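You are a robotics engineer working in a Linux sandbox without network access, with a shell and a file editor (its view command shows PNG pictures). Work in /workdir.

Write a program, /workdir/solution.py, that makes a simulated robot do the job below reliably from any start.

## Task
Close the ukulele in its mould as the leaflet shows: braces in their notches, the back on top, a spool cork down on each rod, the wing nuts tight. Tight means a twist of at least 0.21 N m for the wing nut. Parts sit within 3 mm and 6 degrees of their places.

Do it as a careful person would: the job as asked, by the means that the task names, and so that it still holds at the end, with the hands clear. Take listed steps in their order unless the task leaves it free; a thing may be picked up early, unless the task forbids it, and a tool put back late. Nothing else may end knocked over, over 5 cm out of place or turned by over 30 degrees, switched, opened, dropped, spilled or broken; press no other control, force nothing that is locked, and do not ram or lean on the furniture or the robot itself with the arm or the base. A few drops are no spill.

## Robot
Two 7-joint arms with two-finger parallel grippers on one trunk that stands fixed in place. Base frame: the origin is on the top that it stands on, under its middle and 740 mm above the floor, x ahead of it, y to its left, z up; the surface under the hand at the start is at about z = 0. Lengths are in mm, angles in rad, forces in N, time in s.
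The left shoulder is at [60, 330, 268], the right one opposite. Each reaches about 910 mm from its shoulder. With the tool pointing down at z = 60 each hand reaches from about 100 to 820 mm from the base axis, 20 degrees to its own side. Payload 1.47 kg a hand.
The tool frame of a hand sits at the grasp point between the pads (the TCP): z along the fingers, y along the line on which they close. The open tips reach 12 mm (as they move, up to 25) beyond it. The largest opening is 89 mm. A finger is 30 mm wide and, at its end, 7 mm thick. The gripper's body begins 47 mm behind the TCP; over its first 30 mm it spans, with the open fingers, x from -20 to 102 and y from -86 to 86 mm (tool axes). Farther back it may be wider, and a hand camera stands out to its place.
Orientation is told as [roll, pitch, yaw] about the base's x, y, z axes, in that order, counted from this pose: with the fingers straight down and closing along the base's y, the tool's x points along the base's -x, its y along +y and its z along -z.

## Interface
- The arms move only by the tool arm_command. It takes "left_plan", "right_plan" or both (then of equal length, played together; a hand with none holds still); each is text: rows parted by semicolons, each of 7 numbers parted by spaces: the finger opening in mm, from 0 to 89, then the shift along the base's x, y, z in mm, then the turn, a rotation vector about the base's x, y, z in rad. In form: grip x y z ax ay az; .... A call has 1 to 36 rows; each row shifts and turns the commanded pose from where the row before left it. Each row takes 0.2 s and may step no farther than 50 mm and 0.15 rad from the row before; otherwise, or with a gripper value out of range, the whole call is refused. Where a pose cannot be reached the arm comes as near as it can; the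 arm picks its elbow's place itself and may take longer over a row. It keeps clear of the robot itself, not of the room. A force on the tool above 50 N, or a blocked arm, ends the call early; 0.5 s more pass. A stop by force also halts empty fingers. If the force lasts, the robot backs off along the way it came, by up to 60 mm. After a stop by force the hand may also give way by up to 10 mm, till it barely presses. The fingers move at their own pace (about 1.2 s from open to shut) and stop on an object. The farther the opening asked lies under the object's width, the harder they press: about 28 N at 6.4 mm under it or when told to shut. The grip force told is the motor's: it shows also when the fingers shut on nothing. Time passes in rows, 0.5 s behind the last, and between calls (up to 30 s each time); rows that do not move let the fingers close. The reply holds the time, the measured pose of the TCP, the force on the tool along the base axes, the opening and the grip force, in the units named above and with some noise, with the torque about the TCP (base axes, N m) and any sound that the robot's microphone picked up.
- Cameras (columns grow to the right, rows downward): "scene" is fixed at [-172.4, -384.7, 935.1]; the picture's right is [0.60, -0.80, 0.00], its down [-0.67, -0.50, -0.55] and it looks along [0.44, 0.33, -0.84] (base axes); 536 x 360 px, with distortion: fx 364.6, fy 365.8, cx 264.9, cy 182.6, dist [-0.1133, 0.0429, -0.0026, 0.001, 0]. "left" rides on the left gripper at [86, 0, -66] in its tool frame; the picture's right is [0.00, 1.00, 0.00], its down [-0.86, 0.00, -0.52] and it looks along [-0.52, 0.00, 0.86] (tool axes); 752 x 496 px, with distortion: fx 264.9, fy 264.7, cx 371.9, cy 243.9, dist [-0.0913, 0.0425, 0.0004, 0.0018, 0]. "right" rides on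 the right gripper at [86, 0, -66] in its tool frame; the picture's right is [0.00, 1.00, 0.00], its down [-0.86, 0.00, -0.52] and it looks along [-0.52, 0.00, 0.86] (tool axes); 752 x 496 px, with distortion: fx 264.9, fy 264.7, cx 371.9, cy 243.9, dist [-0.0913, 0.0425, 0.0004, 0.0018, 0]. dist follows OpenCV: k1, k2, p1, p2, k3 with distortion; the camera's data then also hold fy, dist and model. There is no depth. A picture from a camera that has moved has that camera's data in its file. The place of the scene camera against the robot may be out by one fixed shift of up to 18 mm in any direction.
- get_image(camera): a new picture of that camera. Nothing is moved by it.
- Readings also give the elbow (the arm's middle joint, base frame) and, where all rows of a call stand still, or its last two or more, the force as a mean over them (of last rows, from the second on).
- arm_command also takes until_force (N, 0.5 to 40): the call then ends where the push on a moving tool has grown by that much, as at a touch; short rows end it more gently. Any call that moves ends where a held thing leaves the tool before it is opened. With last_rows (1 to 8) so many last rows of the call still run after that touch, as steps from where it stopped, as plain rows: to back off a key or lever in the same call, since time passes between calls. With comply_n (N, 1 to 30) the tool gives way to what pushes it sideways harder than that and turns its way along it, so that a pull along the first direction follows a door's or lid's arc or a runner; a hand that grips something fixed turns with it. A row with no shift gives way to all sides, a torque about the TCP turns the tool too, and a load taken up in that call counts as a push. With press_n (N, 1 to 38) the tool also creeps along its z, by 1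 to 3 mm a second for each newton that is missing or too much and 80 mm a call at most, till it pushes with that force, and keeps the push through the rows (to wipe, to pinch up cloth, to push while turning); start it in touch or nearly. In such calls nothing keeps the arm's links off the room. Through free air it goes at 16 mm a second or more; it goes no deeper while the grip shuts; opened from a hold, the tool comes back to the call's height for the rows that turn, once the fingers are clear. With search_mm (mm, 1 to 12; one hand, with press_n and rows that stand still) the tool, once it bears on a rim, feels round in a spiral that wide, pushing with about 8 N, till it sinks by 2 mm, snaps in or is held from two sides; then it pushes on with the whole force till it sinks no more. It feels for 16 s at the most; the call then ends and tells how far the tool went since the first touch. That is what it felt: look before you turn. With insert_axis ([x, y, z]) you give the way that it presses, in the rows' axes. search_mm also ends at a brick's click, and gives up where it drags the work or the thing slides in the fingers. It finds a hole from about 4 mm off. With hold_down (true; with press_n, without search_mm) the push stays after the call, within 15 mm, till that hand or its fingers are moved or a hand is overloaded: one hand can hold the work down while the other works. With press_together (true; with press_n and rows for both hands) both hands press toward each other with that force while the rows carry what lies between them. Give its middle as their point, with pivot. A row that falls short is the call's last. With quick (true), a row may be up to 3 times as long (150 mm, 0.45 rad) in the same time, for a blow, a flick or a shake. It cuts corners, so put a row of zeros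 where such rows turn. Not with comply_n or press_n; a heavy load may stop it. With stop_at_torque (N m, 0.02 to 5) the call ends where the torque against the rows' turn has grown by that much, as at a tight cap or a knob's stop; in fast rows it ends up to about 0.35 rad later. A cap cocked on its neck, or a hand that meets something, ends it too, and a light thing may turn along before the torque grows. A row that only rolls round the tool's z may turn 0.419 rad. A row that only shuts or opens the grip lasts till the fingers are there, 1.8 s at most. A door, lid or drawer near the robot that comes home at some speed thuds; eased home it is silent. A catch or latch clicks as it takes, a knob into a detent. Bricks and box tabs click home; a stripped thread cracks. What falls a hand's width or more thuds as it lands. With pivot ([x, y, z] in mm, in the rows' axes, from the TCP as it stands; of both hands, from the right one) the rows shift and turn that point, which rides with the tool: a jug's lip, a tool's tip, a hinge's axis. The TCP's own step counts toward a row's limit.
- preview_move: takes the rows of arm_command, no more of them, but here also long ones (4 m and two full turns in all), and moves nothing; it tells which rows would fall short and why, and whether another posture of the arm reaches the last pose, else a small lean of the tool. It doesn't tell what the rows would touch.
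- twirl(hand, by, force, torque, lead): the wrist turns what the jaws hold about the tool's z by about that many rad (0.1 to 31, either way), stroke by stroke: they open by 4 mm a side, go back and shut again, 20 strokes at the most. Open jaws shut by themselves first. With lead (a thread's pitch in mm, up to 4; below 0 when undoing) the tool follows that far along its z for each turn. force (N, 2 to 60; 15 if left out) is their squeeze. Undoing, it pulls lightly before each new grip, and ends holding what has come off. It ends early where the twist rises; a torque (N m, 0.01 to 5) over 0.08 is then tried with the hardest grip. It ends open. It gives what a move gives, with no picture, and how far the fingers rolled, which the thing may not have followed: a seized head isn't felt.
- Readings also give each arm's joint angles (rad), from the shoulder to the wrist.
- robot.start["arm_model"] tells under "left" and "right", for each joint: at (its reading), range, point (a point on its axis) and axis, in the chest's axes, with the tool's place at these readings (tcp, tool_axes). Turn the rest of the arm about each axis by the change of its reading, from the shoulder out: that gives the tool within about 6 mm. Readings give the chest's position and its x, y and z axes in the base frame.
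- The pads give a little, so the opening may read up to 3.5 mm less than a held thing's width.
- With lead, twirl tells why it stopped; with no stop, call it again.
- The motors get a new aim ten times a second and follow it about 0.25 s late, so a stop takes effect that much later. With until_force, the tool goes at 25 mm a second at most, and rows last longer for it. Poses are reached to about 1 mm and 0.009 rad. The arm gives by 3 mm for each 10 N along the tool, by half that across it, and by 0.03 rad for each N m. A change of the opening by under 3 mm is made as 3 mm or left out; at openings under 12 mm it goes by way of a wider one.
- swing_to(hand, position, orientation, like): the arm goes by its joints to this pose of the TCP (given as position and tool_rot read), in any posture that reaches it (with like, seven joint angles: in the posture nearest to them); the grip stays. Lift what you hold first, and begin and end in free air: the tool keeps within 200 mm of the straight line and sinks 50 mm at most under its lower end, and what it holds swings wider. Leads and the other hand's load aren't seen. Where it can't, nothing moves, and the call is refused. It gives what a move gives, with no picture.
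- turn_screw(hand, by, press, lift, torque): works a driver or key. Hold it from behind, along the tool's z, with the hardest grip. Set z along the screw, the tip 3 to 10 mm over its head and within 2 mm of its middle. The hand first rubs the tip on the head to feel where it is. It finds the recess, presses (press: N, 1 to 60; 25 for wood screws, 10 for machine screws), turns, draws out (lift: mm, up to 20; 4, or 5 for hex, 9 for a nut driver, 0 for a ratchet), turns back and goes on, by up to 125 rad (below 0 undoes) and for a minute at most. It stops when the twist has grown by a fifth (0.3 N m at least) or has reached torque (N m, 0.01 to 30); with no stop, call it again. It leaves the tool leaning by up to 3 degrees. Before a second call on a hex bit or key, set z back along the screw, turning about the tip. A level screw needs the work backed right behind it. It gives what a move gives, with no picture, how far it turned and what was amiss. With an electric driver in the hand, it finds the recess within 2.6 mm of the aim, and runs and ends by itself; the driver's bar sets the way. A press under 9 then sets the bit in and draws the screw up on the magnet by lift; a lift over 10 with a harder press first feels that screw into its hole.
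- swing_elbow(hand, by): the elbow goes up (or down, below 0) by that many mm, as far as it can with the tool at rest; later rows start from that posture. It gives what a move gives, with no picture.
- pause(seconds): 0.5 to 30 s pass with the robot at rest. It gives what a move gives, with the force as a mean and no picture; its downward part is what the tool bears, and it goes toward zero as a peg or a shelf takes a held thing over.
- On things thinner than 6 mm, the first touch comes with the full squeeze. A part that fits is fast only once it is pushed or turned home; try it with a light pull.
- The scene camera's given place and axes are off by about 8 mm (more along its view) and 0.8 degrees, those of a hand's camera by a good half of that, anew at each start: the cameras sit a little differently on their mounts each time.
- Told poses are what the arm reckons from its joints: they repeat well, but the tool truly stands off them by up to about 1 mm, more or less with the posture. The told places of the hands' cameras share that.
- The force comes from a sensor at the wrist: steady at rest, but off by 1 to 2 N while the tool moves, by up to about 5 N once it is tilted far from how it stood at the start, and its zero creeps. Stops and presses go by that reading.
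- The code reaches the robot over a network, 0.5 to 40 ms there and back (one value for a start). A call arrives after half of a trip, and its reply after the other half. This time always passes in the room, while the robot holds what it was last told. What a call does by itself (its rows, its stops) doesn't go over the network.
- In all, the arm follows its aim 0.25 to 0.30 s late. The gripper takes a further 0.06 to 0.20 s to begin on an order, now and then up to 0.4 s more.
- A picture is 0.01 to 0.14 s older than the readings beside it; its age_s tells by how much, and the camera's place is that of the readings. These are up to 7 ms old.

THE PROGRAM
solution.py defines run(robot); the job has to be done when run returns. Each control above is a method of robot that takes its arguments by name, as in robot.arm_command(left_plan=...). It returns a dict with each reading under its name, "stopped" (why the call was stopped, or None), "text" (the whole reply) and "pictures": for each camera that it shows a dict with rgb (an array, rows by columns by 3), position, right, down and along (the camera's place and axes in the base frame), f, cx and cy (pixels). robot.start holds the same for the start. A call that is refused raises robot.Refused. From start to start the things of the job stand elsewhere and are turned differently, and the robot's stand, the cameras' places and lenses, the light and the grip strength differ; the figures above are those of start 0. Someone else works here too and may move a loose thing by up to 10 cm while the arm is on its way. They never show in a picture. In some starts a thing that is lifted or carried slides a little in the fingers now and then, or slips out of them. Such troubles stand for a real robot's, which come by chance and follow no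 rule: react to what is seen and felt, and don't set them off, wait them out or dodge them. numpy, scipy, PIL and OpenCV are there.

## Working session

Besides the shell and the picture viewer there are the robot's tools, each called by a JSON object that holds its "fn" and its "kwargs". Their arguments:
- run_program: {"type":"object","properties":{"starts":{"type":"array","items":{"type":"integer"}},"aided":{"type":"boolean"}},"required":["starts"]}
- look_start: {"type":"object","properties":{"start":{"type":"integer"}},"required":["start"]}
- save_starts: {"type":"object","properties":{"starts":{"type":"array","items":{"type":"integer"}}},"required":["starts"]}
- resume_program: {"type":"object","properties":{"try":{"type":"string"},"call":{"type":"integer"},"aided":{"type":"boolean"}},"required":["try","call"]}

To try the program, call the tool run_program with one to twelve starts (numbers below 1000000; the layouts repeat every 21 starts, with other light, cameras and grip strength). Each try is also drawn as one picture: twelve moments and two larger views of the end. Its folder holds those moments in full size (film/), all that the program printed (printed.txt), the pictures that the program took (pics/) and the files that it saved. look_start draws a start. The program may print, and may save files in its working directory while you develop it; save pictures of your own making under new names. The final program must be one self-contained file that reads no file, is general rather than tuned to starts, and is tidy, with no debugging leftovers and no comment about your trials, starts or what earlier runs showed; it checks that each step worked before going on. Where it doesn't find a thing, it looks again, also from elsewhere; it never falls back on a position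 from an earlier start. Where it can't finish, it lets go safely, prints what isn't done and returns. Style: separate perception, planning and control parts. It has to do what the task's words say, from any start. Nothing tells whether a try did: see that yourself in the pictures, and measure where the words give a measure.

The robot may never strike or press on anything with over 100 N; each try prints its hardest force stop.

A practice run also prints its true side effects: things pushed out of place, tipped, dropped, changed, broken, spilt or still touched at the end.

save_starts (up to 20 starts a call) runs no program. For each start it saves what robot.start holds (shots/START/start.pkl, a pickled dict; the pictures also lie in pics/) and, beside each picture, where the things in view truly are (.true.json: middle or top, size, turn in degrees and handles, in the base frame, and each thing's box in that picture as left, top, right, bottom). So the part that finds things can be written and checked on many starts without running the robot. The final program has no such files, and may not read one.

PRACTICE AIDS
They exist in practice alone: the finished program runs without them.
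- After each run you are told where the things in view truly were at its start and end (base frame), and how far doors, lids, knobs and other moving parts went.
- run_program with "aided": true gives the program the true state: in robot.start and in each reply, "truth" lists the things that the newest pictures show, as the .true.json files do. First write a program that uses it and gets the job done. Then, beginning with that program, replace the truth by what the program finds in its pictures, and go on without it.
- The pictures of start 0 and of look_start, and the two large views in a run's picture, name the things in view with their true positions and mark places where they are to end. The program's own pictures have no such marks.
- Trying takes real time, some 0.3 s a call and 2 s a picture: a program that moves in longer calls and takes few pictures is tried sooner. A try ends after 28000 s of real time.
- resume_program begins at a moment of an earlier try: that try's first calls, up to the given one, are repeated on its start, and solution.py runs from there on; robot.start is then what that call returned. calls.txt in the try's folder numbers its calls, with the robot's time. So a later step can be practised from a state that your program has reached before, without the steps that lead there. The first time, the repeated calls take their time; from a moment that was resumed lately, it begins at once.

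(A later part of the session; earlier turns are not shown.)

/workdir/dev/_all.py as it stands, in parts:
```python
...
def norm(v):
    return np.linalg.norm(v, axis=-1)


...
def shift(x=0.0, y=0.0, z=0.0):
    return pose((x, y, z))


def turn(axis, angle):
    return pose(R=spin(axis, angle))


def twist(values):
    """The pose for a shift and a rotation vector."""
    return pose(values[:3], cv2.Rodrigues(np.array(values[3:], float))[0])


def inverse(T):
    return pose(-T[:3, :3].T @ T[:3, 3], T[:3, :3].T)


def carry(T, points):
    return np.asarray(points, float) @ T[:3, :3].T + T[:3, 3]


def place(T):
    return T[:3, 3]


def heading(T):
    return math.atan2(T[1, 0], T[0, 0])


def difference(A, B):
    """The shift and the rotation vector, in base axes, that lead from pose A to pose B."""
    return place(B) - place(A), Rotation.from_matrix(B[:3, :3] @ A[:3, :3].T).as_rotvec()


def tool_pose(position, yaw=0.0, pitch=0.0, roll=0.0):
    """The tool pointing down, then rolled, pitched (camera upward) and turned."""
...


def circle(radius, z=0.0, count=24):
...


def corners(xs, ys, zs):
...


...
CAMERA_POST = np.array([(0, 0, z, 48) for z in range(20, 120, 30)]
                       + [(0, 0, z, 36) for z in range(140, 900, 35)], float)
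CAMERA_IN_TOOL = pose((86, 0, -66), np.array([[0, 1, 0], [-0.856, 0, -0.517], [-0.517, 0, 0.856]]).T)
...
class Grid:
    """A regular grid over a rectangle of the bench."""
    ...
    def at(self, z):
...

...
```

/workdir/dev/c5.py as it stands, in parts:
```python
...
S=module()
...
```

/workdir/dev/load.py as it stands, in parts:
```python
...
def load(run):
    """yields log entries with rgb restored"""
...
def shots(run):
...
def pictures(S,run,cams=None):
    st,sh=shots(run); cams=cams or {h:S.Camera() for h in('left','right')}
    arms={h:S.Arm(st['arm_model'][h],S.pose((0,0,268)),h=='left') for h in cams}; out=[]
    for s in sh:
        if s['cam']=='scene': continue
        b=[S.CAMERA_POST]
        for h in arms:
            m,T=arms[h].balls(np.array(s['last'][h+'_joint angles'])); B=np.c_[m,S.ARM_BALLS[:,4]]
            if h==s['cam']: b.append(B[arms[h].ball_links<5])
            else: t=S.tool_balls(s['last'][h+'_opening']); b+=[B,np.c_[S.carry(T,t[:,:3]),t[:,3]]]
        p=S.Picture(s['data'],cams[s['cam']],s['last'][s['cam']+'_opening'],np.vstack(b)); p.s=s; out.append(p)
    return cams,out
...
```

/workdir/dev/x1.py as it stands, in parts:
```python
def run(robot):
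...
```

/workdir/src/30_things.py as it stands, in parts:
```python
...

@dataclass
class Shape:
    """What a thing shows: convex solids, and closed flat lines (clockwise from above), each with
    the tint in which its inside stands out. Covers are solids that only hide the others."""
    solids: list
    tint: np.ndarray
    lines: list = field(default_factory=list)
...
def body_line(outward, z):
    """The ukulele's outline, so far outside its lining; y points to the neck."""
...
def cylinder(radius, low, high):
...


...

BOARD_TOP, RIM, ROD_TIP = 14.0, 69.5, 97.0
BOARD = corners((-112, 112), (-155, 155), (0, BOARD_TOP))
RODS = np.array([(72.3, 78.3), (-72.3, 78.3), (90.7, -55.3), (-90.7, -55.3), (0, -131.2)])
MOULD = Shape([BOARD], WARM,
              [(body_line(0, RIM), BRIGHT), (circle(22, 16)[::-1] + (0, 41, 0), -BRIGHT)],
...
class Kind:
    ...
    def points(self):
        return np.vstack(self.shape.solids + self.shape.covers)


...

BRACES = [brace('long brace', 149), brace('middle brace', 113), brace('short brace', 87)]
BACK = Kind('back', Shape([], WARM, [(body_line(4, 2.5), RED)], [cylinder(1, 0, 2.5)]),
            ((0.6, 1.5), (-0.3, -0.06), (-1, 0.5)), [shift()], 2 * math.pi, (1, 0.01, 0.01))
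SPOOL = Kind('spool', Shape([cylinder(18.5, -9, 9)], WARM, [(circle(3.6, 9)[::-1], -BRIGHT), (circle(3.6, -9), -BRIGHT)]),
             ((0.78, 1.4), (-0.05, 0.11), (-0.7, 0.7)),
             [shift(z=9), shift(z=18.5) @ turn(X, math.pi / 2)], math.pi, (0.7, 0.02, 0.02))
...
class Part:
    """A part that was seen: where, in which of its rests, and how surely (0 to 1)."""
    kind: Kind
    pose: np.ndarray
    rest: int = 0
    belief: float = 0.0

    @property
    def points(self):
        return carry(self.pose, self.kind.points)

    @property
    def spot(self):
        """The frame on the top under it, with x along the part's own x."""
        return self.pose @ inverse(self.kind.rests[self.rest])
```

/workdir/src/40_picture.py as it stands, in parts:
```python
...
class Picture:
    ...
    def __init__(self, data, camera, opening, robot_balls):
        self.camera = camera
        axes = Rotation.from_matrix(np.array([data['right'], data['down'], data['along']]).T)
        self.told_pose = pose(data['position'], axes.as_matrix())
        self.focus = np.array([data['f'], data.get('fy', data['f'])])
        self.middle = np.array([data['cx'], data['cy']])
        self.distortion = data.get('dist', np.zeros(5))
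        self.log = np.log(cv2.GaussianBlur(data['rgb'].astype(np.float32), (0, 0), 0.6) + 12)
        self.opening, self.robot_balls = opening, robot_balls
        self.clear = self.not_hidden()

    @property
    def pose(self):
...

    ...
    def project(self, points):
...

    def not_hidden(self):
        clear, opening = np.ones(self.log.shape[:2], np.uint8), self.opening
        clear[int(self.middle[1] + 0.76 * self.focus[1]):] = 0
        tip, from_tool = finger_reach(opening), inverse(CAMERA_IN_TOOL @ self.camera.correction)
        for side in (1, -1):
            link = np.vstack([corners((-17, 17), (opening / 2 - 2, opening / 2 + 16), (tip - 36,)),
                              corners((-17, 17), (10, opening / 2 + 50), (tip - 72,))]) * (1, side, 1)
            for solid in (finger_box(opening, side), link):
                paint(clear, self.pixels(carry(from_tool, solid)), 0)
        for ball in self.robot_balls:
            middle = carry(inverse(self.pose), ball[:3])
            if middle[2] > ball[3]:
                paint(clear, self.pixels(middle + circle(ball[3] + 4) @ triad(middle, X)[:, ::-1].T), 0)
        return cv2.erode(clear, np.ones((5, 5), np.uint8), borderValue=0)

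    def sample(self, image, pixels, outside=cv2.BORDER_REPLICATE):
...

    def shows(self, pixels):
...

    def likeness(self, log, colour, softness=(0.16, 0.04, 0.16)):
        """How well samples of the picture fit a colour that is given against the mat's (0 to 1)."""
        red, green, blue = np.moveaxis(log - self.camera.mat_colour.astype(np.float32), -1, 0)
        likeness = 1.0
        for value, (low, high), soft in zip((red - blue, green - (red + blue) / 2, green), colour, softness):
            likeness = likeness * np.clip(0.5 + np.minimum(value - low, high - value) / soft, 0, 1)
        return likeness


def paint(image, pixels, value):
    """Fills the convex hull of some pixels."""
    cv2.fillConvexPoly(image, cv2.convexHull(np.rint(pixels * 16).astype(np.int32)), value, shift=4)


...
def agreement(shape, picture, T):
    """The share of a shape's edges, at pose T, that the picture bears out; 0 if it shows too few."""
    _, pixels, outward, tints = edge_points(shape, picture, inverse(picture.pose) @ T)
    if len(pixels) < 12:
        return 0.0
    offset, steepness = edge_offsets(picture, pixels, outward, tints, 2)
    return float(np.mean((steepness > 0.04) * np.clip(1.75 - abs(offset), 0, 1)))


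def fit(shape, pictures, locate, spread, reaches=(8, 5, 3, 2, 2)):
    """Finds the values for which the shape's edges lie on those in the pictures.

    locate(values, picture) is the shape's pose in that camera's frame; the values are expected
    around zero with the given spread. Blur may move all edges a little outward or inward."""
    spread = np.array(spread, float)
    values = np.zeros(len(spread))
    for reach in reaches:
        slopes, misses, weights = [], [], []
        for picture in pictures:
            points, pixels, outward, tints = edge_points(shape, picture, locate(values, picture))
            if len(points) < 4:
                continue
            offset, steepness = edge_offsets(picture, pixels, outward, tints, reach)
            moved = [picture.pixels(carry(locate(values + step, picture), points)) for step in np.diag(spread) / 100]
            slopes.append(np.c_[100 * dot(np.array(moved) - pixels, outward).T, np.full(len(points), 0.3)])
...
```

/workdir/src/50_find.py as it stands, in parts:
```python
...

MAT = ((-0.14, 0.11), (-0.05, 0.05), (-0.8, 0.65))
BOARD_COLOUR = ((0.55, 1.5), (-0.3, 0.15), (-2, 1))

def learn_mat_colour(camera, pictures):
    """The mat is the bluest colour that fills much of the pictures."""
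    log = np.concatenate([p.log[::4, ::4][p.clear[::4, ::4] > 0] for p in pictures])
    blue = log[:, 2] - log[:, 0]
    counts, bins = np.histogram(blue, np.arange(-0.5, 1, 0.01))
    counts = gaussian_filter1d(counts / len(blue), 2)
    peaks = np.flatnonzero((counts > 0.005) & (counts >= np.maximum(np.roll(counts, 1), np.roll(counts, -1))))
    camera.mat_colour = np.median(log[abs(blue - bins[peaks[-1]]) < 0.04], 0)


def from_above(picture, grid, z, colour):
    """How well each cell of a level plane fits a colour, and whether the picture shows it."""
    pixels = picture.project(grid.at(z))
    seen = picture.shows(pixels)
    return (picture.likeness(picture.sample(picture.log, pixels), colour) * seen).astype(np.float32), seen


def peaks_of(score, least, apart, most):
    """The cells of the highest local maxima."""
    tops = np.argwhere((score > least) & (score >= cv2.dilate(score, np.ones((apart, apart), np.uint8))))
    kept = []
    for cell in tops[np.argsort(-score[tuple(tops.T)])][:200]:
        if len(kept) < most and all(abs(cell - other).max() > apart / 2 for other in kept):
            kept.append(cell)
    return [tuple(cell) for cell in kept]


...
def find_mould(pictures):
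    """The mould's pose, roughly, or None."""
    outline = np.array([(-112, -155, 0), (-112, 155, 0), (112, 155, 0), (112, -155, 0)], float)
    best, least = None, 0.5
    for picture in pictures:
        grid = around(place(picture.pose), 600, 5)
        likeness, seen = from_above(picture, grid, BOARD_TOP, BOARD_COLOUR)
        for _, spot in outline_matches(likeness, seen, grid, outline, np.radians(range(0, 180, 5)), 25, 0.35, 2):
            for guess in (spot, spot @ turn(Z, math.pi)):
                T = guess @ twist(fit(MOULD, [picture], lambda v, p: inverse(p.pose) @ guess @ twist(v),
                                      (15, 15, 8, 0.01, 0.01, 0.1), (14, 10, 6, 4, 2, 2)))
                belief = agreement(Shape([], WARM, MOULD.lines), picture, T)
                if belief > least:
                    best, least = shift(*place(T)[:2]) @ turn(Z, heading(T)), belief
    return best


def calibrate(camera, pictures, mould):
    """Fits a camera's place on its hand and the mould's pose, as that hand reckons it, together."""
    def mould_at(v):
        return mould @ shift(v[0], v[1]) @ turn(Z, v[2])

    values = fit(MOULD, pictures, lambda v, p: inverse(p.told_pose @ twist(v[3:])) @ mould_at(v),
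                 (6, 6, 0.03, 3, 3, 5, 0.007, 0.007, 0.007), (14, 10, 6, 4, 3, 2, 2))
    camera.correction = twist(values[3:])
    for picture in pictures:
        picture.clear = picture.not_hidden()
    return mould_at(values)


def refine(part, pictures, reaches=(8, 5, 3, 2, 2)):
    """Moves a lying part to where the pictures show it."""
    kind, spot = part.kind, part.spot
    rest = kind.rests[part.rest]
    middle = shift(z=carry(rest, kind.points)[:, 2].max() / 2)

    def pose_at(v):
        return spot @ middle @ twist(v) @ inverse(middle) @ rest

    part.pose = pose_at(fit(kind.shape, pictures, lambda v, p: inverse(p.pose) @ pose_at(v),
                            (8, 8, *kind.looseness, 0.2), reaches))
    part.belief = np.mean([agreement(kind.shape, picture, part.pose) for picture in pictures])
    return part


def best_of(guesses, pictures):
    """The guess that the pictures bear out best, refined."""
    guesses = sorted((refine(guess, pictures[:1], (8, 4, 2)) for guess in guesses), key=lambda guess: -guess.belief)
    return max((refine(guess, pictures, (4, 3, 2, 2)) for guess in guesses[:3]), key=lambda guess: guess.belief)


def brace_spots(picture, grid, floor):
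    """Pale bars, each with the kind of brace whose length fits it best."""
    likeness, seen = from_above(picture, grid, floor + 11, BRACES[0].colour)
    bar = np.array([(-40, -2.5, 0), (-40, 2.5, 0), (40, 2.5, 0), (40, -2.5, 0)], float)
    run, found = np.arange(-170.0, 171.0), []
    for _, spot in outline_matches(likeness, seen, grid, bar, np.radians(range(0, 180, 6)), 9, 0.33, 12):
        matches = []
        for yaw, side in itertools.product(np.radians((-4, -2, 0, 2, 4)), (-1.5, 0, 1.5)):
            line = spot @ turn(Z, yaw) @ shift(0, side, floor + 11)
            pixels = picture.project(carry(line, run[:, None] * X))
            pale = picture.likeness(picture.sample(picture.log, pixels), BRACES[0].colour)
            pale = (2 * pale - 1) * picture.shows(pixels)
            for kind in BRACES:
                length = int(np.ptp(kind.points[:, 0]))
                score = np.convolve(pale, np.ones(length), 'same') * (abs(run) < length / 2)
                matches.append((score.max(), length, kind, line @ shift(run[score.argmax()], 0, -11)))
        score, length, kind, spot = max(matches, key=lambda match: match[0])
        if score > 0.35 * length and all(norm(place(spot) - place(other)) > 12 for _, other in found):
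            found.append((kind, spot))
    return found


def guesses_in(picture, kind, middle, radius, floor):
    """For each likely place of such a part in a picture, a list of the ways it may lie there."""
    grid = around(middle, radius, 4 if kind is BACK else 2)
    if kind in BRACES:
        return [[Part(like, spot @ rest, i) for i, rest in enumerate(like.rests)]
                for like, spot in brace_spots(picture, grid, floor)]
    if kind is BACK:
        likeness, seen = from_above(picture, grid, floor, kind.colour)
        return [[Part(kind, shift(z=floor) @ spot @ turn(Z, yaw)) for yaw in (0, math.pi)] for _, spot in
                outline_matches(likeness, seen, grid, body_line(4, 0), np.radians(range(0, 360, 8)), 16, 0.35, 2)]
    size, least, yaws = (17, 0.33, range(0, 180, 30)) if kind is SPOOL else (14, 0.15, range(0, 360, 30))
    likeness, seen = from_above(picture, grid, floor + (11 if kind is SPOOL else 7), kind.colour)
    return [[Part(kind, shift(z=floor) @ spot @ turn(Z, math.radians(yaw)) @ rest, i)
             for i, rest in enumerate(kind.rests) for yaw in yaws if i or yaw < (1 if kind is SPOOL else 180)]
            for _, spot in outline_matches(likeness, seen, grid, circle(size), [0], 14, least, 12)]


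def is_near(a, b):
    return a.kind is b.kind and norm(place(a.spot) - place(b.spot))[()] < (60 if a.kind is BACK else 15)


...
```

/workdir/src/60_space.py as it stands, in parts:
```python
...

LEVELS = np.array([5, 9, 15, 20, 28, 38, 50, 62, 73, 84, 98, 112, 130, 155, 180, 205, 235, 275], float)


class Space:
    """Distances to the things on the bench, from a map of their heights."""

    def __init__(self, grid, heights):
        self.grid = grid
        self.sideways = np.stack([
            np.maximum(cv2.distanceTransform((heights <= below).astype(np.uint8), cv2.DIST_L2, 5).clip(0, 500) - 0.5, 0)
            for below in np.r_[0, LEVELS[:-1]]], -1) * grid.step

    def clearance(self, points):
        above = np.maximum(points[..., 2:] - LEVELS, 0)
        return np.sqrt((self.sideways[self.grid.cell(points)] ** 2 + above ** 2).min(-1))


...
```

View /workdir/v/a.png

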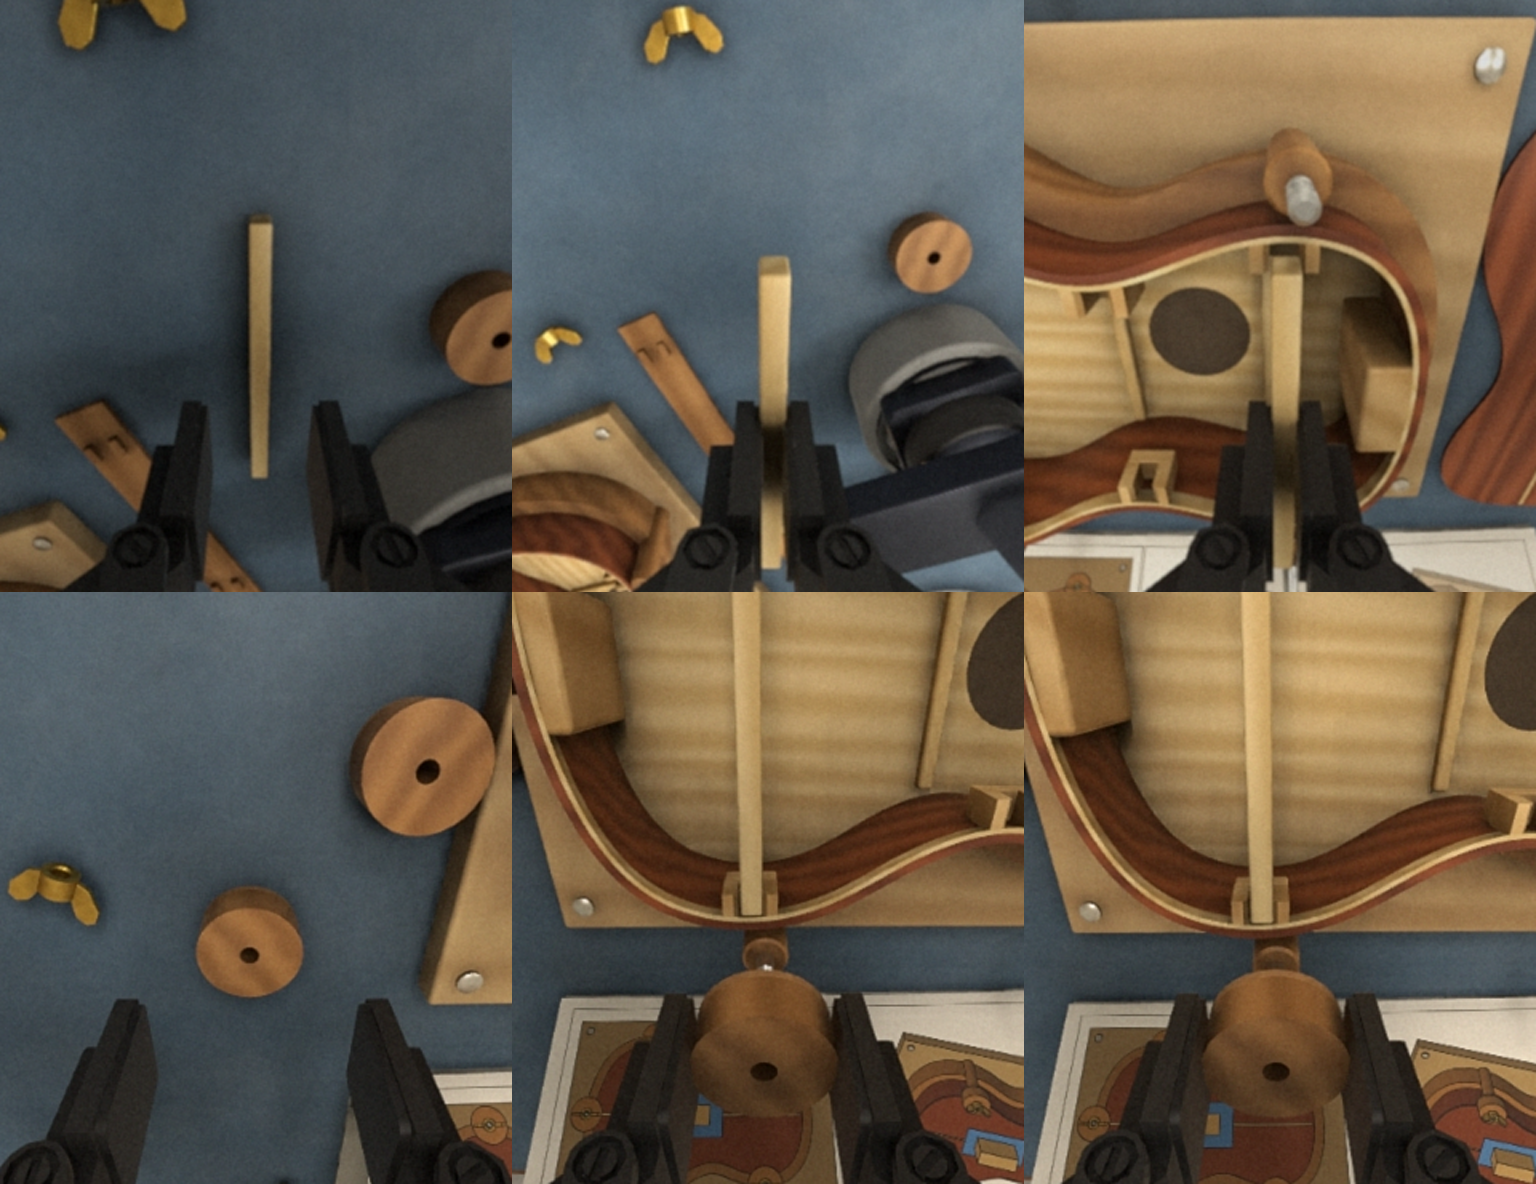

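```bash
cd /workdir; python3 - <<'E'
p='/workdir/src/40_picture.py'; s=open(p).read()
s=s.replace('''@dataclass
class Camera:
    """What has been learnt about one hand's camera."""
    correction: np.ndarray = field(default_factory=lambda: np.eye(4))
    mat_colour: np.ndarray = field(default_factory=lambda: np.zeros(3))
''','''MAT = ((-0.14, 0.11), (-0.05, 0.05), (-0.9, 0.7))


def told_pose(data):
    axes = Rotation.from_matrix(np.array([data['right'], data['down'], data['along']]).T)
    return pose(data['position'], axes.as_matrix())


@dataclass
class Camera:
    """What is told and what has been learnt about one hand's camera."""
    mount: np.ndarray
    correction: np.ndarray = field(default_factory=lambda: np.eye(4))
    mat_colour: np.ndarray = field(default_factory=lambda: np.zeros(3))
''')
s=s.replace('''        axes = Rotation.from_matrix(np.array([data['right'], data['down'], data['along']]).T)
        self.told_pose = pose(data['position'], axes.as_matrix())
''','''        self.told_pose = told_pose(data)
''')
s=s.replace('''        self.log = np.log(cv2.GaussianBlur(data['rgb'].astype(np.float32), (0, 0), 0.6) + 12)
        self.opening, self.robot_balls = opening, robot_balls
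        self.clear = self.not_hidden()
''','''        self.rgb, self.opening, self.robot_balls = data['rgb'], opening, robot_balls
        self.develop()

    def develop(self):
        """Works out what shows, where the mat is, and the colours against the mat's near them."""
        self.clear = self.not_hidden()
        log = np.log(cv2.GaussianBlur(self.rgb.astype(np.float32), (0, 0), 0.6) + 12)
        log -= self.camera.mat_colour.astype(np.float32)
        mat = (likeness_to(MAT, cv2.GaussianBlur(log, (0, 0), 0.7)) > 0.5) & (self.clear > 0)
        _, labels, stats, _ = cv2.connectedComponentsWithStats(
            cv2.morphologyEx(mat.astype(np.uint8), cv2.MORPH_OPEN, np.ones((2, 2), np.uint8)), connectivity=4)
        self.mat = (mat & (labels > 0) & (stats[:, cv2.CC_STAT_AREA] > 250)[labels]).astype(np.uint8)
        light, share = (cv2.resize(cv2.GaussianBlur(a[::4, ::4].astype(np.float32), (0, 0), 7), log.shape[1::-1])
                        for a in (log[..., 1] * self.mat, self.mat))
        self.log = log - (light / (share + 0.02))[..., None]
''')
s=s.replace("np.ones(self.log.shape[:2], np.uint8), self.opening","np.ones(self.rgb.shape[:2], np.uint8), self.opening")
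s=s.replace("inverse(CAMERA_IN_TOOL @ self.camera.correction)","inverse(self.camera.mount @ self.camera.correction)")
a=s.index("    def likeness(self"); b=s.index("def paint(")
s=s[:a]+'''    def likeness(self, colour, points):
        """How well the picture fits a colour at some points, and whether it shows them."""
        pixels = self.project(points)
        seen = self.shows(pixels)
        return (likeness_to(colour, self.sample(self.log, pixels)) * seen).astype(np.float32), seen


def likeness_to(colour, log, softness=(0.16, 0.04, 0.16)):
    red, green, blue = np.moveaxis(log, -1, 0)
    likeness = 1.0
    for value, (low, high), soft in zip((red - blue, green - (red + blue) / 2, green), colour, softness):
        likeness = likeness * np.clip(0.5 + np.minimum(value - low, high - value) / soft, 0, 1)
    return likeness


'''+s[b:]
s=s.replace("return float(np.mean((steepness > 0.04) * np.clip(1.75 - abs(offset), 0, 1)))","return float(np.mean(np.clip(steepness / 0.08, 0, 1) * np.clip(1.75 - abs(offset), 0, 1)))")
s=s.replace("def fit(shape, pictures, locate, spread, reaches=(8, 5, 3, 2, 2)):","def fit(shape, pictures, locate, spread, reaches, start=None):")
s=s.replace("    values = np.zeros(len(spread))\n","    values = np.zeros(len(spread)) if start is None else start\n")
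open(p,'w').write(s)

p='/workdir/src/50_find.py'; s=open(p).read()
s=s.replace("MAT = ((-0.14, 0.11), (-0.05, 0.05), (-0.8, 0.65))\n","")
a=s.index("def from_above("); b=s.index("def peaks_of(")
s=s[:a]+s[b:]
s=s.replace("    log = np.concatenate([p.log[::4, ::4][p.clear[::4, ::4] > 0] for p in pictures])\n","    log = np.log(np.concatenate([cv2.blur(p.rgb, (4, 4))[::4, ::4][p.clear[::4, ::4] > 0] for p in pictures]) + 12.0)\n")
s=s.replace("""    camera.mat_colour = np.median(log[abs(blue - bins[peaks[-1]]) < 0.04], 0)
""","""    camera.mat_colour = np.median(log[abs(blue - bins[peaks[-1]]) < 0.04], 0)
    for picture in pictures:
        picture.develop()
""")
s=s.replace("        picture.clear = picture.not_hidden()\n","        picture.develop()\n")
s=s.replace("from_above(picture, grid, BOARD_TOP, BOARD_COLOUR)","picture.likeness(BOARD_COLOUR, grid.at(BOARD_TOP))")
s=s.replace("from_above(picture, grid, floor + 11, BRACES[0].colour)","picture.likeness(BRACES[0].colour, grid.at(floor + 11))")
s=s.replace("from_above(picture, grid, floor, kind.colour)","picture.likeness(kind.colour, grid.at(floor))")
s=s.replace("from_above(picture, grid, floor + (11 if kind is SPOOL else 7), kind.colour)","picture.likeness(kind.colour, grid.at(floor + (11 if kind is SPOOL else 7)))")
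s=s.replace("""            pixels = picture.project(carry(line, run[:, None] * X))
            pale = picture.likeness(picture.sample(picture.log, pixels), BRACES[0].colour)
            pale = (2 * pale - 1) * picture.shows(pixels)
""","""            pale, shown = picture.likeness(BRACES[0].colour, carry(line, run[:, None] * X))
            pale = 2 * pale - shown
""")
a=s.index("def refine("); b=s.index("def best_of(")
s=s[:a]+'''def refine(part, pictures, reaches=(8, 5, 3, 2, 2)):
    """Moves a lying part to where the pictures show it; it is believed less if it would not lie flat."""
    kind, rest = part.kind, part.kind.rests[part.rest]
    middle = shift(z=carry(rest, kind.points)[:, 2].max() / 2)
    level = shift(*place(part.spot @ middle)[:2], part.floor) @ turn(Z, heading(part.spot)) @ middle

    def pose_at(v):
        return level @ twist(v) @ inverse(middle) @ rest

    spread = np.array([8, 8, *kind.looseness, 0.2])
    start = np.concatenate(difference(np.eye(4), inverse(level) @ part.spot @ middle))
    values = fit(kind.shape, pictures, lambda v, p: inverse(p.pose) @ pose_at(v), spread, reaches, start)
    part.pose = pose_at(values)
    part.belief = (np.mean([agreement(kind.shape, picture, part.pose) for picture in pictures])
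                   - 0.05 * max(0, norm(values[2:5] / spread[2:5]) - 3))
    return part


'''+s[b:]
s=s.replace("Part(like, spot @ rest, i)","Part(like, spot @ rest, i, floor)").replace("Part(kind, shift(z=floor) @ spot @ turn(Z, yaw))","Part(kind, shift(z=floor) @ spot @ turn(Z, yaw), 0, floor)").replace("math.radians(yaw)) @ rest, i)","math.radians(yaw)) @ rest, i, floor)")
s=s.replace("norm(place(a.spot) - place(b.spot))[()] <","norm(place(a.spot) - place(b.spot)) <")
open(p,'w').write(s)

p='/workdir/src/30_things.py'; s=open(p).read()
s=s.replace('''    """A part that was seen: where, in which of its rests, and how surely (0 to 1)."""''','''    """A part that was seen: where, in which of its rests, on how high a top, and how surely (0 to 1)."""''').replace("    rest: int = 0\n","    rest: int = 0\n    floor: float = 0.0\n")
s=s.replace("[cylinder(1, 0, 2.5)]","[HANDLE]").replace("BRACES = [","HANDLE = corners((-11, 11), (-33.5, 16.5), (2.5, 27))\nBRACES = [")
s=s.replace("        return np.vstack(self.shape.solids + self.shape.covers)","        return np.vstack(self.shape.solids + self.shape.covers + [line for line, _ in self.shape.lines])")
open(p,'w').write(s)

p='/workdir/dev/load.py'; s=open(p).read()
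s=s.replace("{h:S.Camera() for h in('left','right')}","{h:S.Camera(S.inverse(S.tool_pose(st[h+'_position'],*st[h+'_tool_rot'][::-1]))@S.told_pose(st['pictures'][h])) for h in('left','right')}")
open(p,'w').write(s)
E
cat > src/55_bench.py <<'E'
# ======================================================================================
# Perception: the bench
# ======================================================================================

LEVELS = np.array([5, 9, 15, 20, 28, 38, 50, 62, 73, 84, 98, 114, 132, 155, 180, 205, 235, 275, 2000], np.float32)
TALLEST, WALL = LEVELS[-2:]


class Bench:
    """A map of how high things may stand. Each line of sight that ends on the mat proves its way free."""

    def __init__(self, shoulders, robot_balls):
        self.grid = Grid((-250, -900), (900, 1100), 2.5)
        self.carved = np.full(self.grid.shape, TALLEST)
        self.mat_views = np.zeros(self.grid.shape, np.uint8)
        self.robot_room = np.concatenate([circle(ball[3] + 30, count=8) + ball[:3] for ball in robot_balls])
        for middle, radius, height in ([(s, 230, 155) for s in shoulders] + [(s, 85, 0) for s in shoulders]
                                       + [(CAMERA_POST[0], 65, 0)]):
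            self.lower(circle(radius) + middle[:3], height)

    def cells(self, points):
        return (np.asarray(points)[:, 1::-1] - self.grid.low[::-1]) / self.grid.step

    def mask(self, polygon, margin=0.0):
        mask = np.zeros(self.grid.shape, np.uint8)
        cv2.fillPoly(mask, [np.rint(self.cells(polygon) * 16).astype(np.int32)], 1, shift=4)
        size = 2 * round(margin / self.grid.step) + 1
        return cv2.dilate(mask, cv2.getStructuringElement(cv2.MORPH_ELLIPSE, (size, size))) > 0

    def lower(self, polygon, height):
        mask = self.mask(polygon)
        self.carved[mask] = np.minimum(self.carved[mask], height)

    def carve(self, picture):
        eye = place(picture.pose)
        ground = picture.sample(picture.mat, picture.project(self.grid.at(0)), cv2.BORDER_CONSTANT)
        ground = cv2.erode(ground * (norm(self.grid.xy - eye[:2]) < 1.8 * eye[2]), np.ones((2, 2), np.uint8))
        self.mat_views = cv2.add(self.mat_views, ground)
        foot = self.cells(eye[None])[0]
        for z in np.r_[0, LEVELS[LEVELS < min(eye[2] - 40, TALLEST)]]:
            scale = 1 - z / eye[2]
            free = cv2.warpAffine(ground * 255, np.c_[scale * np.eye(2), (1 - scale) * foot], ground.shape[::-1])
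            self.carved[(free > 200) & (self.carved > z)] = z

    def mat_outline(self):
        seen = cv2.morphologyEx((self.mat_views > 0).astype(np.uint8), cv2.MORPH_OPEN, np.ones((3, 3), np.uint8))
        _, labels, stats, _ = cv2.connectedComponentsWithStats(seen)
        areas = stats[1:, cv2.CC_STAT_AREA]
        large = np.r_[False, areas > 0.1 * areas.max(initial=0)][labels]
        return convex_outline(np.vstack([self.grid.at(0)[large], circle(10)]))

    def take_out(self, part):
        """Clears a part's own lump from the map; from now on its model stands for it."""
        for polygon, top in footprints(part):
            mask = self.mask(polygon, 5)
            self.carved[mask & (self.carved < top + 1.5 * norm(np.ptp(polygon[:, :2], axis=0)))] = 0

    def heights(self, mould, parts):
        """The map with the walls, the mould and the given parts in it.

        The bench stands against walls ahead and on the right; it is open behind and adjoins another on the left."""
        mat = self.mat_outline()
        heights = self.carved.copy()
        heights[self.grid.xy[..., 0] < mat[:, 0].min() + 10] = 0
        room = convex_outline(np.vstack([mat, mat - 500 * X, mat + 250 * Y, self.robot_room]))
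        heights[~self.mask(room)] = WALL
        stamps = [stamp for part in parts for stamp in footprints(part)]
        if mould is not None:
            heights[self.mask(convex_outline(carry(mould, BOARD)), 2.5)] = BOARD_TOP
            heights[self.mask(carry(mould, body_line(3, 0)))] = RIM
            heights[self.mask(carry(mould, body_line(-11, 0)))] = BODY_FLOOR
            stamps += [(carry(mould, solid), top) for solid, top in MOULD_FITTINGS]
        for polygon, top in stamps:
            mask = self.mask(polygon)
            heights[mask] = np.maximum(heights[mask], top)
        return heights


def convex_outline(points):
    return points[cv2.convexHull(points[:, :2].astype(np.float32), returnPoints=False)[:, 0]]


def footprints(part):
    """Outlines from above, each with its height, that cover a part."""
    shape = part.kind.shape
    outlines = [convex_outline(carry(part.pose, solid)) for solid in shape.solids + shape.covers]
    outlines += [carry(part.pose, line) for line, _ in shape.lines if not shape.solids]
    tops = [carry(part.pose, points)[:, 2].max() for points in shape.solids + shape.covers + [l for l, _ in shape.lines]]
    return list(zip(outlines, tops))


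E
python3 - <<'E'
p='/workdir/src/30_things.py'; s=open(p).read()
s=s.replace("BOARD_TOP, RIM, ROD_TIP = 14.0, 69.5, 97.0","BOARD_TOP, BODY_FLOOR, RIM, ROD_TIP = 14.0, 16.0, 69.5, 97.0")
s=s.replace("MOULD = Shape(","""MOULD_FITTINGS = ([(circle(8) + (*rod, 0), RIM) for rod in RODS] + [(circle(4) + (*rod, 0), ROD_TIP) for rod in RODS]
                  + [(np.array([(-18, a, 0), (-18, b, 0), (18, b, 0), (18, a, 0)]), RIM) for a, b in ((100, 116), (-116, -106))])
MOULD = Shape(""",1)
open(p,'w').write(s)
p='/workdir/src/60_space.py'; s=open(p).read()
a=s.index("LEVELS = "); b=s.index("class Space")
s=s[:a]+s[b:]
open(p,'w').write(s)
E
cat >> dev/c5.py <<'E'
    st=shots(f'009_start{n}')[0]
    B=S.Bench([np.array([60,330,268.]),np.array([60,-330,268.])],P[0].robot_balls); t=time.time()
    for p in Q: B.carve(p)
    for p in parts: B.take_out(p)
    H=B.heights(m,parts); print('map',time.time()-t)
    idx=np.searchsorted(np.r_[0,S.LEVELS],H); im=cv2.applyColorMap((idx*13).astype(np.uint8),cv2.COLORMAP_TURBO); im[H>1000]=128
    cv2.imwrite(f'v/map{n}.png',im[::-1,::-1])
E
python3 dev/c5.py 0 8 14 19; python3 dev/mont.py v/a.png 2 1 v/map{0,8,14,19}.png
```

```text
009_start0 mould [305.81  94.01   0.  ] 0.2 1.8
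long brace 5.8; back 1.4; spool 8.3; wing nut 2.3; 
    middle brace [67.0, -102.0, 7.0] d [-1.1  0.4 -2. ] yaw -0.1 rest 0 tilt 5/0 belief 0.94
    short brace [80.0, 180.0, 7.0] d [-0.3 -0.3 -0.4] yaw 0.6 rest 0 tilt 4/0 belief 0.93
    long brace [105.0, 88.0, 9.0] d [ 0.6 -0.3 -0.3] yaw -0.4 rest 0 tilt 5/2 belief 0.83
   EXTRA long brace [ 326. -363.    8.] 0 0.66
   EXTRA long brace [ 287. -266.   10.] 0 0.56
    back [325.0, 328.0, 13.0] d [  1.1  -0.4 -13.9] yaw 0.3 rest 0 tilt 0/0 belief 1.00
    spool [393.0, -136.0, 9.0] d [-0.  -0.3  1.3] yaw 0.0 rest 0 tilt 0/0 belief 0.91
    spool [248.0, -218.0, 9.0] d [ 0.3 -0.7  1.1] yaw 0.0 rest 0 tilt 0/0 belief 0.86
    spool [330.0, -85.0, 9.0] d [-0.  -0.1  1.4] yaw 0.0 rest 0 tilt 0/0 belief 0.78
   EXTRA spool [170. 481.  18.] 1 0.78
    spool [551.0, -240.0, 9.0] d [-0.7 -0.1  0.1] yaw 0.0 rest 0 tilt 1/0 belief 0.77
   EXTRA spool [324. 329.  18.] 1 0.75
   EXTRA spool [498. 481.  19.] 1 0.73
   EXTRA spool [381. 481.  18.] 1 0.69
   EXTRA spool [153. -93.  19.] 1 0.6
   EXTRA spool [308. 330.  18.] 1 0.58
    wing nut [590.0, -121.0, 7.0] d [-0.6 -0.9 -0.6] yaw -0.1 rest 1 tilt 1/90 belief 0.92
    wing nut [256.0, -139.0, 7.0] d [ 0.3 -0.9 -0.4] yaw 1.5 rest 1 tilt 3/90 belief 0.91
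    wing nut [373.0, -206.0, 7.0] d [-0.1 -0.6 -0.9] yaw -1.2 rest 1 tilt 2/90 belief 0.90
    wing nut [199.0, -119.0, 7.0] d [ 0.3 -0.7 -0.7] yaw -1.2 rest 1 tilt 0/90 belief 0.89
    wing nut [54.0, -220.0, 7.0] d [ 0.6 -0.3 -0.6] yaw 1.0 rest 1 tilt 0/90 belief 0.88
   MISSED clamp spool [-17.0, -84.0, 9.0]
map 0.9864490032196045
009_start8 mould [355.3   45.14   0.  ] -0.5 1.7
long brace 6.5; back 1.7; spool 9.3; wing nut 3.1; 
    short brace [413.0, 250.0, 7.0] d [ 0.4 -0.  -1. ] yaw 0.5 rest 0 tilt 2/0 belief 0.98
    long brace [81.0, -126.0, 7.0] d [-1.5  2.2 -2. ] yaw -0.1 rest 0 tilt 3/0 belief 0.87
    middle brace [225.0, -109.0, 9.0] d [-1.3  1.2 -1.4] yaw -0.5 rest 0 tilt 7/5 belief 0.75
    back [442.0, 358.0, 13.0] d [  0.2  -0.8 -14.4] yaw -0.4 rest 0 tilt 0/0 belief 0.95
    spool [658.0, -307.0, 9.0] d [0.7 1.3 0.4] yaw 0.0 rest 0 tilt 1/0 belief 0.88
    spool [99.0, -9.0, 9.0] d [-0.5  1.4  0.8] yaw 0.0 rest 0 tilt 0/0 belief 0.79
    spool [178.0, -309.0, 9.0] d [-1.7  1.4  0.1] yaw 0.0 rest 0 tilt 0/0 belief 0.75
    spool [337.0, -134.0, 9.0] d [-0.4  1.1  0.8] yaw 0.0 rest 0 tilt 0/0 belief 0.75
    spool [348.0, -207.0, 9.0] d [-0.5  0.7  1.3] yaw 0.0 rest 0 tilt 0/0 belief 0.71
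   EXTRA spool [441. 359.  18.] 1 0.65
   EXTRA spool [ 431. -320.   18.] 1 0.56
    wing nut [644.0, -216.0, 7.0] d [ 0.6  1.6 -0.9] yaw 2.1 rest 1 tilt 4/90 belief 0.92
    wing nut [273.0, -248.0, 7.0] d [-0.8  1.4 -1.1] yaw 0.3 rest 1 tilt 0/90 belief 0.90
    wing nut [88.0, 83.0, 7.0] d [ 0.5  0.6 -0.5] yaw 0.7 rest 1 tilt 1/90 belief 0.89
    wing nut [484.0, -145.0, 7.0] d [-1.3  2.  -0.3] yaw 1.5 rest 1 tilt 1/90 belief 0.83
    wing nut [400.0, -262.0, 7.0] d [-1.3  1.9 -0.8] yaw 0.5 rest 1 tilt 3/90 belief 0.80
map 1.0170977115631104
009_start14 mould [360.65 492.45   0.  ] -0.8 1.4
long brace 8.5; back 1.4; spool 8.4; wing nut 2.5; 
    middle brace [85.0, 635.0, 7.0] d [-0.2  1.1 -2.2] yaw -0.1 rest 0 tilt 5/0 belief 0.94
    short brace [231.0, 684.0, 4.0] d [ 0.1  0.3 -3. ] yaw -46.0 rest 1 tilt 1/90 belief 0.84
    long brace [170.0, 538.0, 10.0] d [-0.8 -0.4 -1.9] yaw -0.2 rest 0 tilt 3/3 belief 0.82
   EXTRA long brace [374.  35.   9.] 0 0.66
   EXTRA long brace [194. 531.   9.] 0 0.62
   EXTRA long brace [349.  35.   8.] 0 0.6
   EXTRA long brace [334. 131.  10.] 0 0.58
   EXTRA middle brace [324.  35.   8.] 0 0.58
   EXTRA short brace [526. 657.   2.] 1 0.56
    back [378.0, 758.0, 13.0] d [ -0.4  -0.3 -13.9] yaw -0.0 rest 0 tilt 0/0 belief 1.00
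    spool [103.0, 443.0, 9.0] d [-0.8 -0.1  0.2] yaw 0.0 rest 0 tilt 1/0 belief 0.90
    spool [64.0, 220.0, 9.0] d [-1.2 -0.   0.6] yaw 0.0 rest 0 tilt 1/0 belief 0.89
    spool [316.0, 241.0, 9.0] d [-0.8 -0.3  0.9] yaw 0.0 rest 0 tilt 0/0 belief 0.88
    spool [590.0, 199.0, 9.0] d [ 0.3 -1.7  1.1] yaw 0.0 rest 0 tilt 0/0 belief 0.87
    spool [450.0, 208.0, 9.0] d [-1.  -0.8  1.6] yaw 0.0 rest 0 tilt 1/0 belief 0.84
   EXTRA spool [414. 883.  18.] 1 0.71
   EXTRA spool [374. 758.  18.] 1 0.64
   EXTRA spool [544. 489.  18.] 1 0.59
    wing nut [245.0, 224.0, 7.0] d [-0.6 -0.3 -0.9] yaw -0.1 rest 1 tilt 1/90 belief 0.95
    wing nut [409.0, 286.0, 7.0] d [-0.9 -1.2 -0.2] yaw 0.5 rest 1 tilt 1/90 belief 0.90
    wing nut [138.0, 384.0, 7.0] d [-0.1 -0.  -0.4] yaw 0.2 rest 1 tilt 2/90 belief 0.88
    wing nut [288.0, 318.0, 7.0] d [-0.8 -0.5 -1.5] yaw 1.0 rest 1 tilt 0/90 belief 0.88
    wing nut [484.0, 490.0, 7.0] d [-1.  -1.5 -0.6] yaw 0.3 rest 1 tilt 3/90 belief 0.86
map 0.9133524894714355
009_start19 mould [358.58 142.32   0.  ] 0.2 1.7
long brace 7.3; back 1.8; spool 11.0; wing nut 3.4; 
    long brace [114.0, 122.0, 7.0] d [-0.2 -0.8 -1.5] yaw -0.2 rest 0 tilt 1/0 belief 0.97
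    middle brace [170.0, 110.0, 4.0] d [-0.1 -1.  -2.3] yaw 0.7 rest 1 tilt 9/90 belief 0.96
    short brace [467.0, 397.0, 7.0] d [-0.1  0.2 -1.2] yaw -0.1 rest 0 tilt 1/0 belief 0.94
   EXTRA long brace [171. 128.   3.] 1 0.73
   EXTRA long brace [ 376. -315.    8.] 0 0.61
   EXTRA middle brace [ 351. -221.    4.] 1 0.61
   EXTRA long brace [ 335. -221.    4.] 1 0.6
   EXTRA middle brace [ 361. -315.    8.] 0 0.58
   EXTRA long brace [ 343. -315.    6.] 0 0.58
   EXTRA long brace [473. 429.   6.] 0 0.56
    back [324.0, 426.0, 13.0] d [  0.5   0.2 -14.3] yaw -0.6 rest 0 tilt 0/0 belief 0.92
    spool [103.0, -181.0, 9.0] d [-0.6 -1.7  0.3] yaw 0.0 rest 0 tilt 1/0 belief 0.92
    spool [97.0, -55.0, 9.0] d [-1.1 -0.7  1.1] yaw 0.0 rest 0 tilt 1/0 belief 0.88
    spool [595.0, -117.0, 9.0] d [-0.4 -0.6  0.9] yaw 0.0 rest 0 tilt 0/0 belief 0.87
    spool [327.0, -52.0, 9.0] d [ 0.3 -0.5  1.4] yaw 0.0 rest 0 tilt 0/0 belief 0.86
    spool [398.0, -68.0, 9.0] d [-1.1 -0.8  0.8] yaw 0.0 rest 0 tilt 1/0 belief 0.80
   EXTRA spool [455. 535.  18.] 1 0.7
   EXTRA spool [416. 535.  18.] 1 0.69
   EXTRA spool [548. 535.  18.] 1 0.68
   EXTRA spool [ 439. -298.   18.] 1 0.66
   EXTRA spool [325. 429.  18.] 1 0.6
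   EXTRA spool [ 431. -223.   18.] 1 0.57
    wing nut [437.0, -143.0, 7.0] d [-0.7 -0.5 -0.7] yaw -0.9 rest 1 tilt 2/90 belief 0.95
    wing nut [469.0, -82.0, 7.0] d [-1.1 -1.3 -0.6] yaw -1.0 rest 1 tilt 1/90 belief 0.93
    wing nut [529.0, -145.0, 7.0] d [-0.6 -0.5 -1. ] yaw 2.2 rest 1 tilt 2/90 belief 0.90
    wing nut [154.0, -108.0, 7.0] d [-0.   0.1 -0.4] yaw -0.9 rest 1 tilt 3/90 belief 0.89
    wing nut [347.0, -114.0, 7.0] d [-0.6 -0.8 -0.6] yaw -1.3 rest 1 tilt 1/90 belief 0.85
map 1.3163776397705078
```

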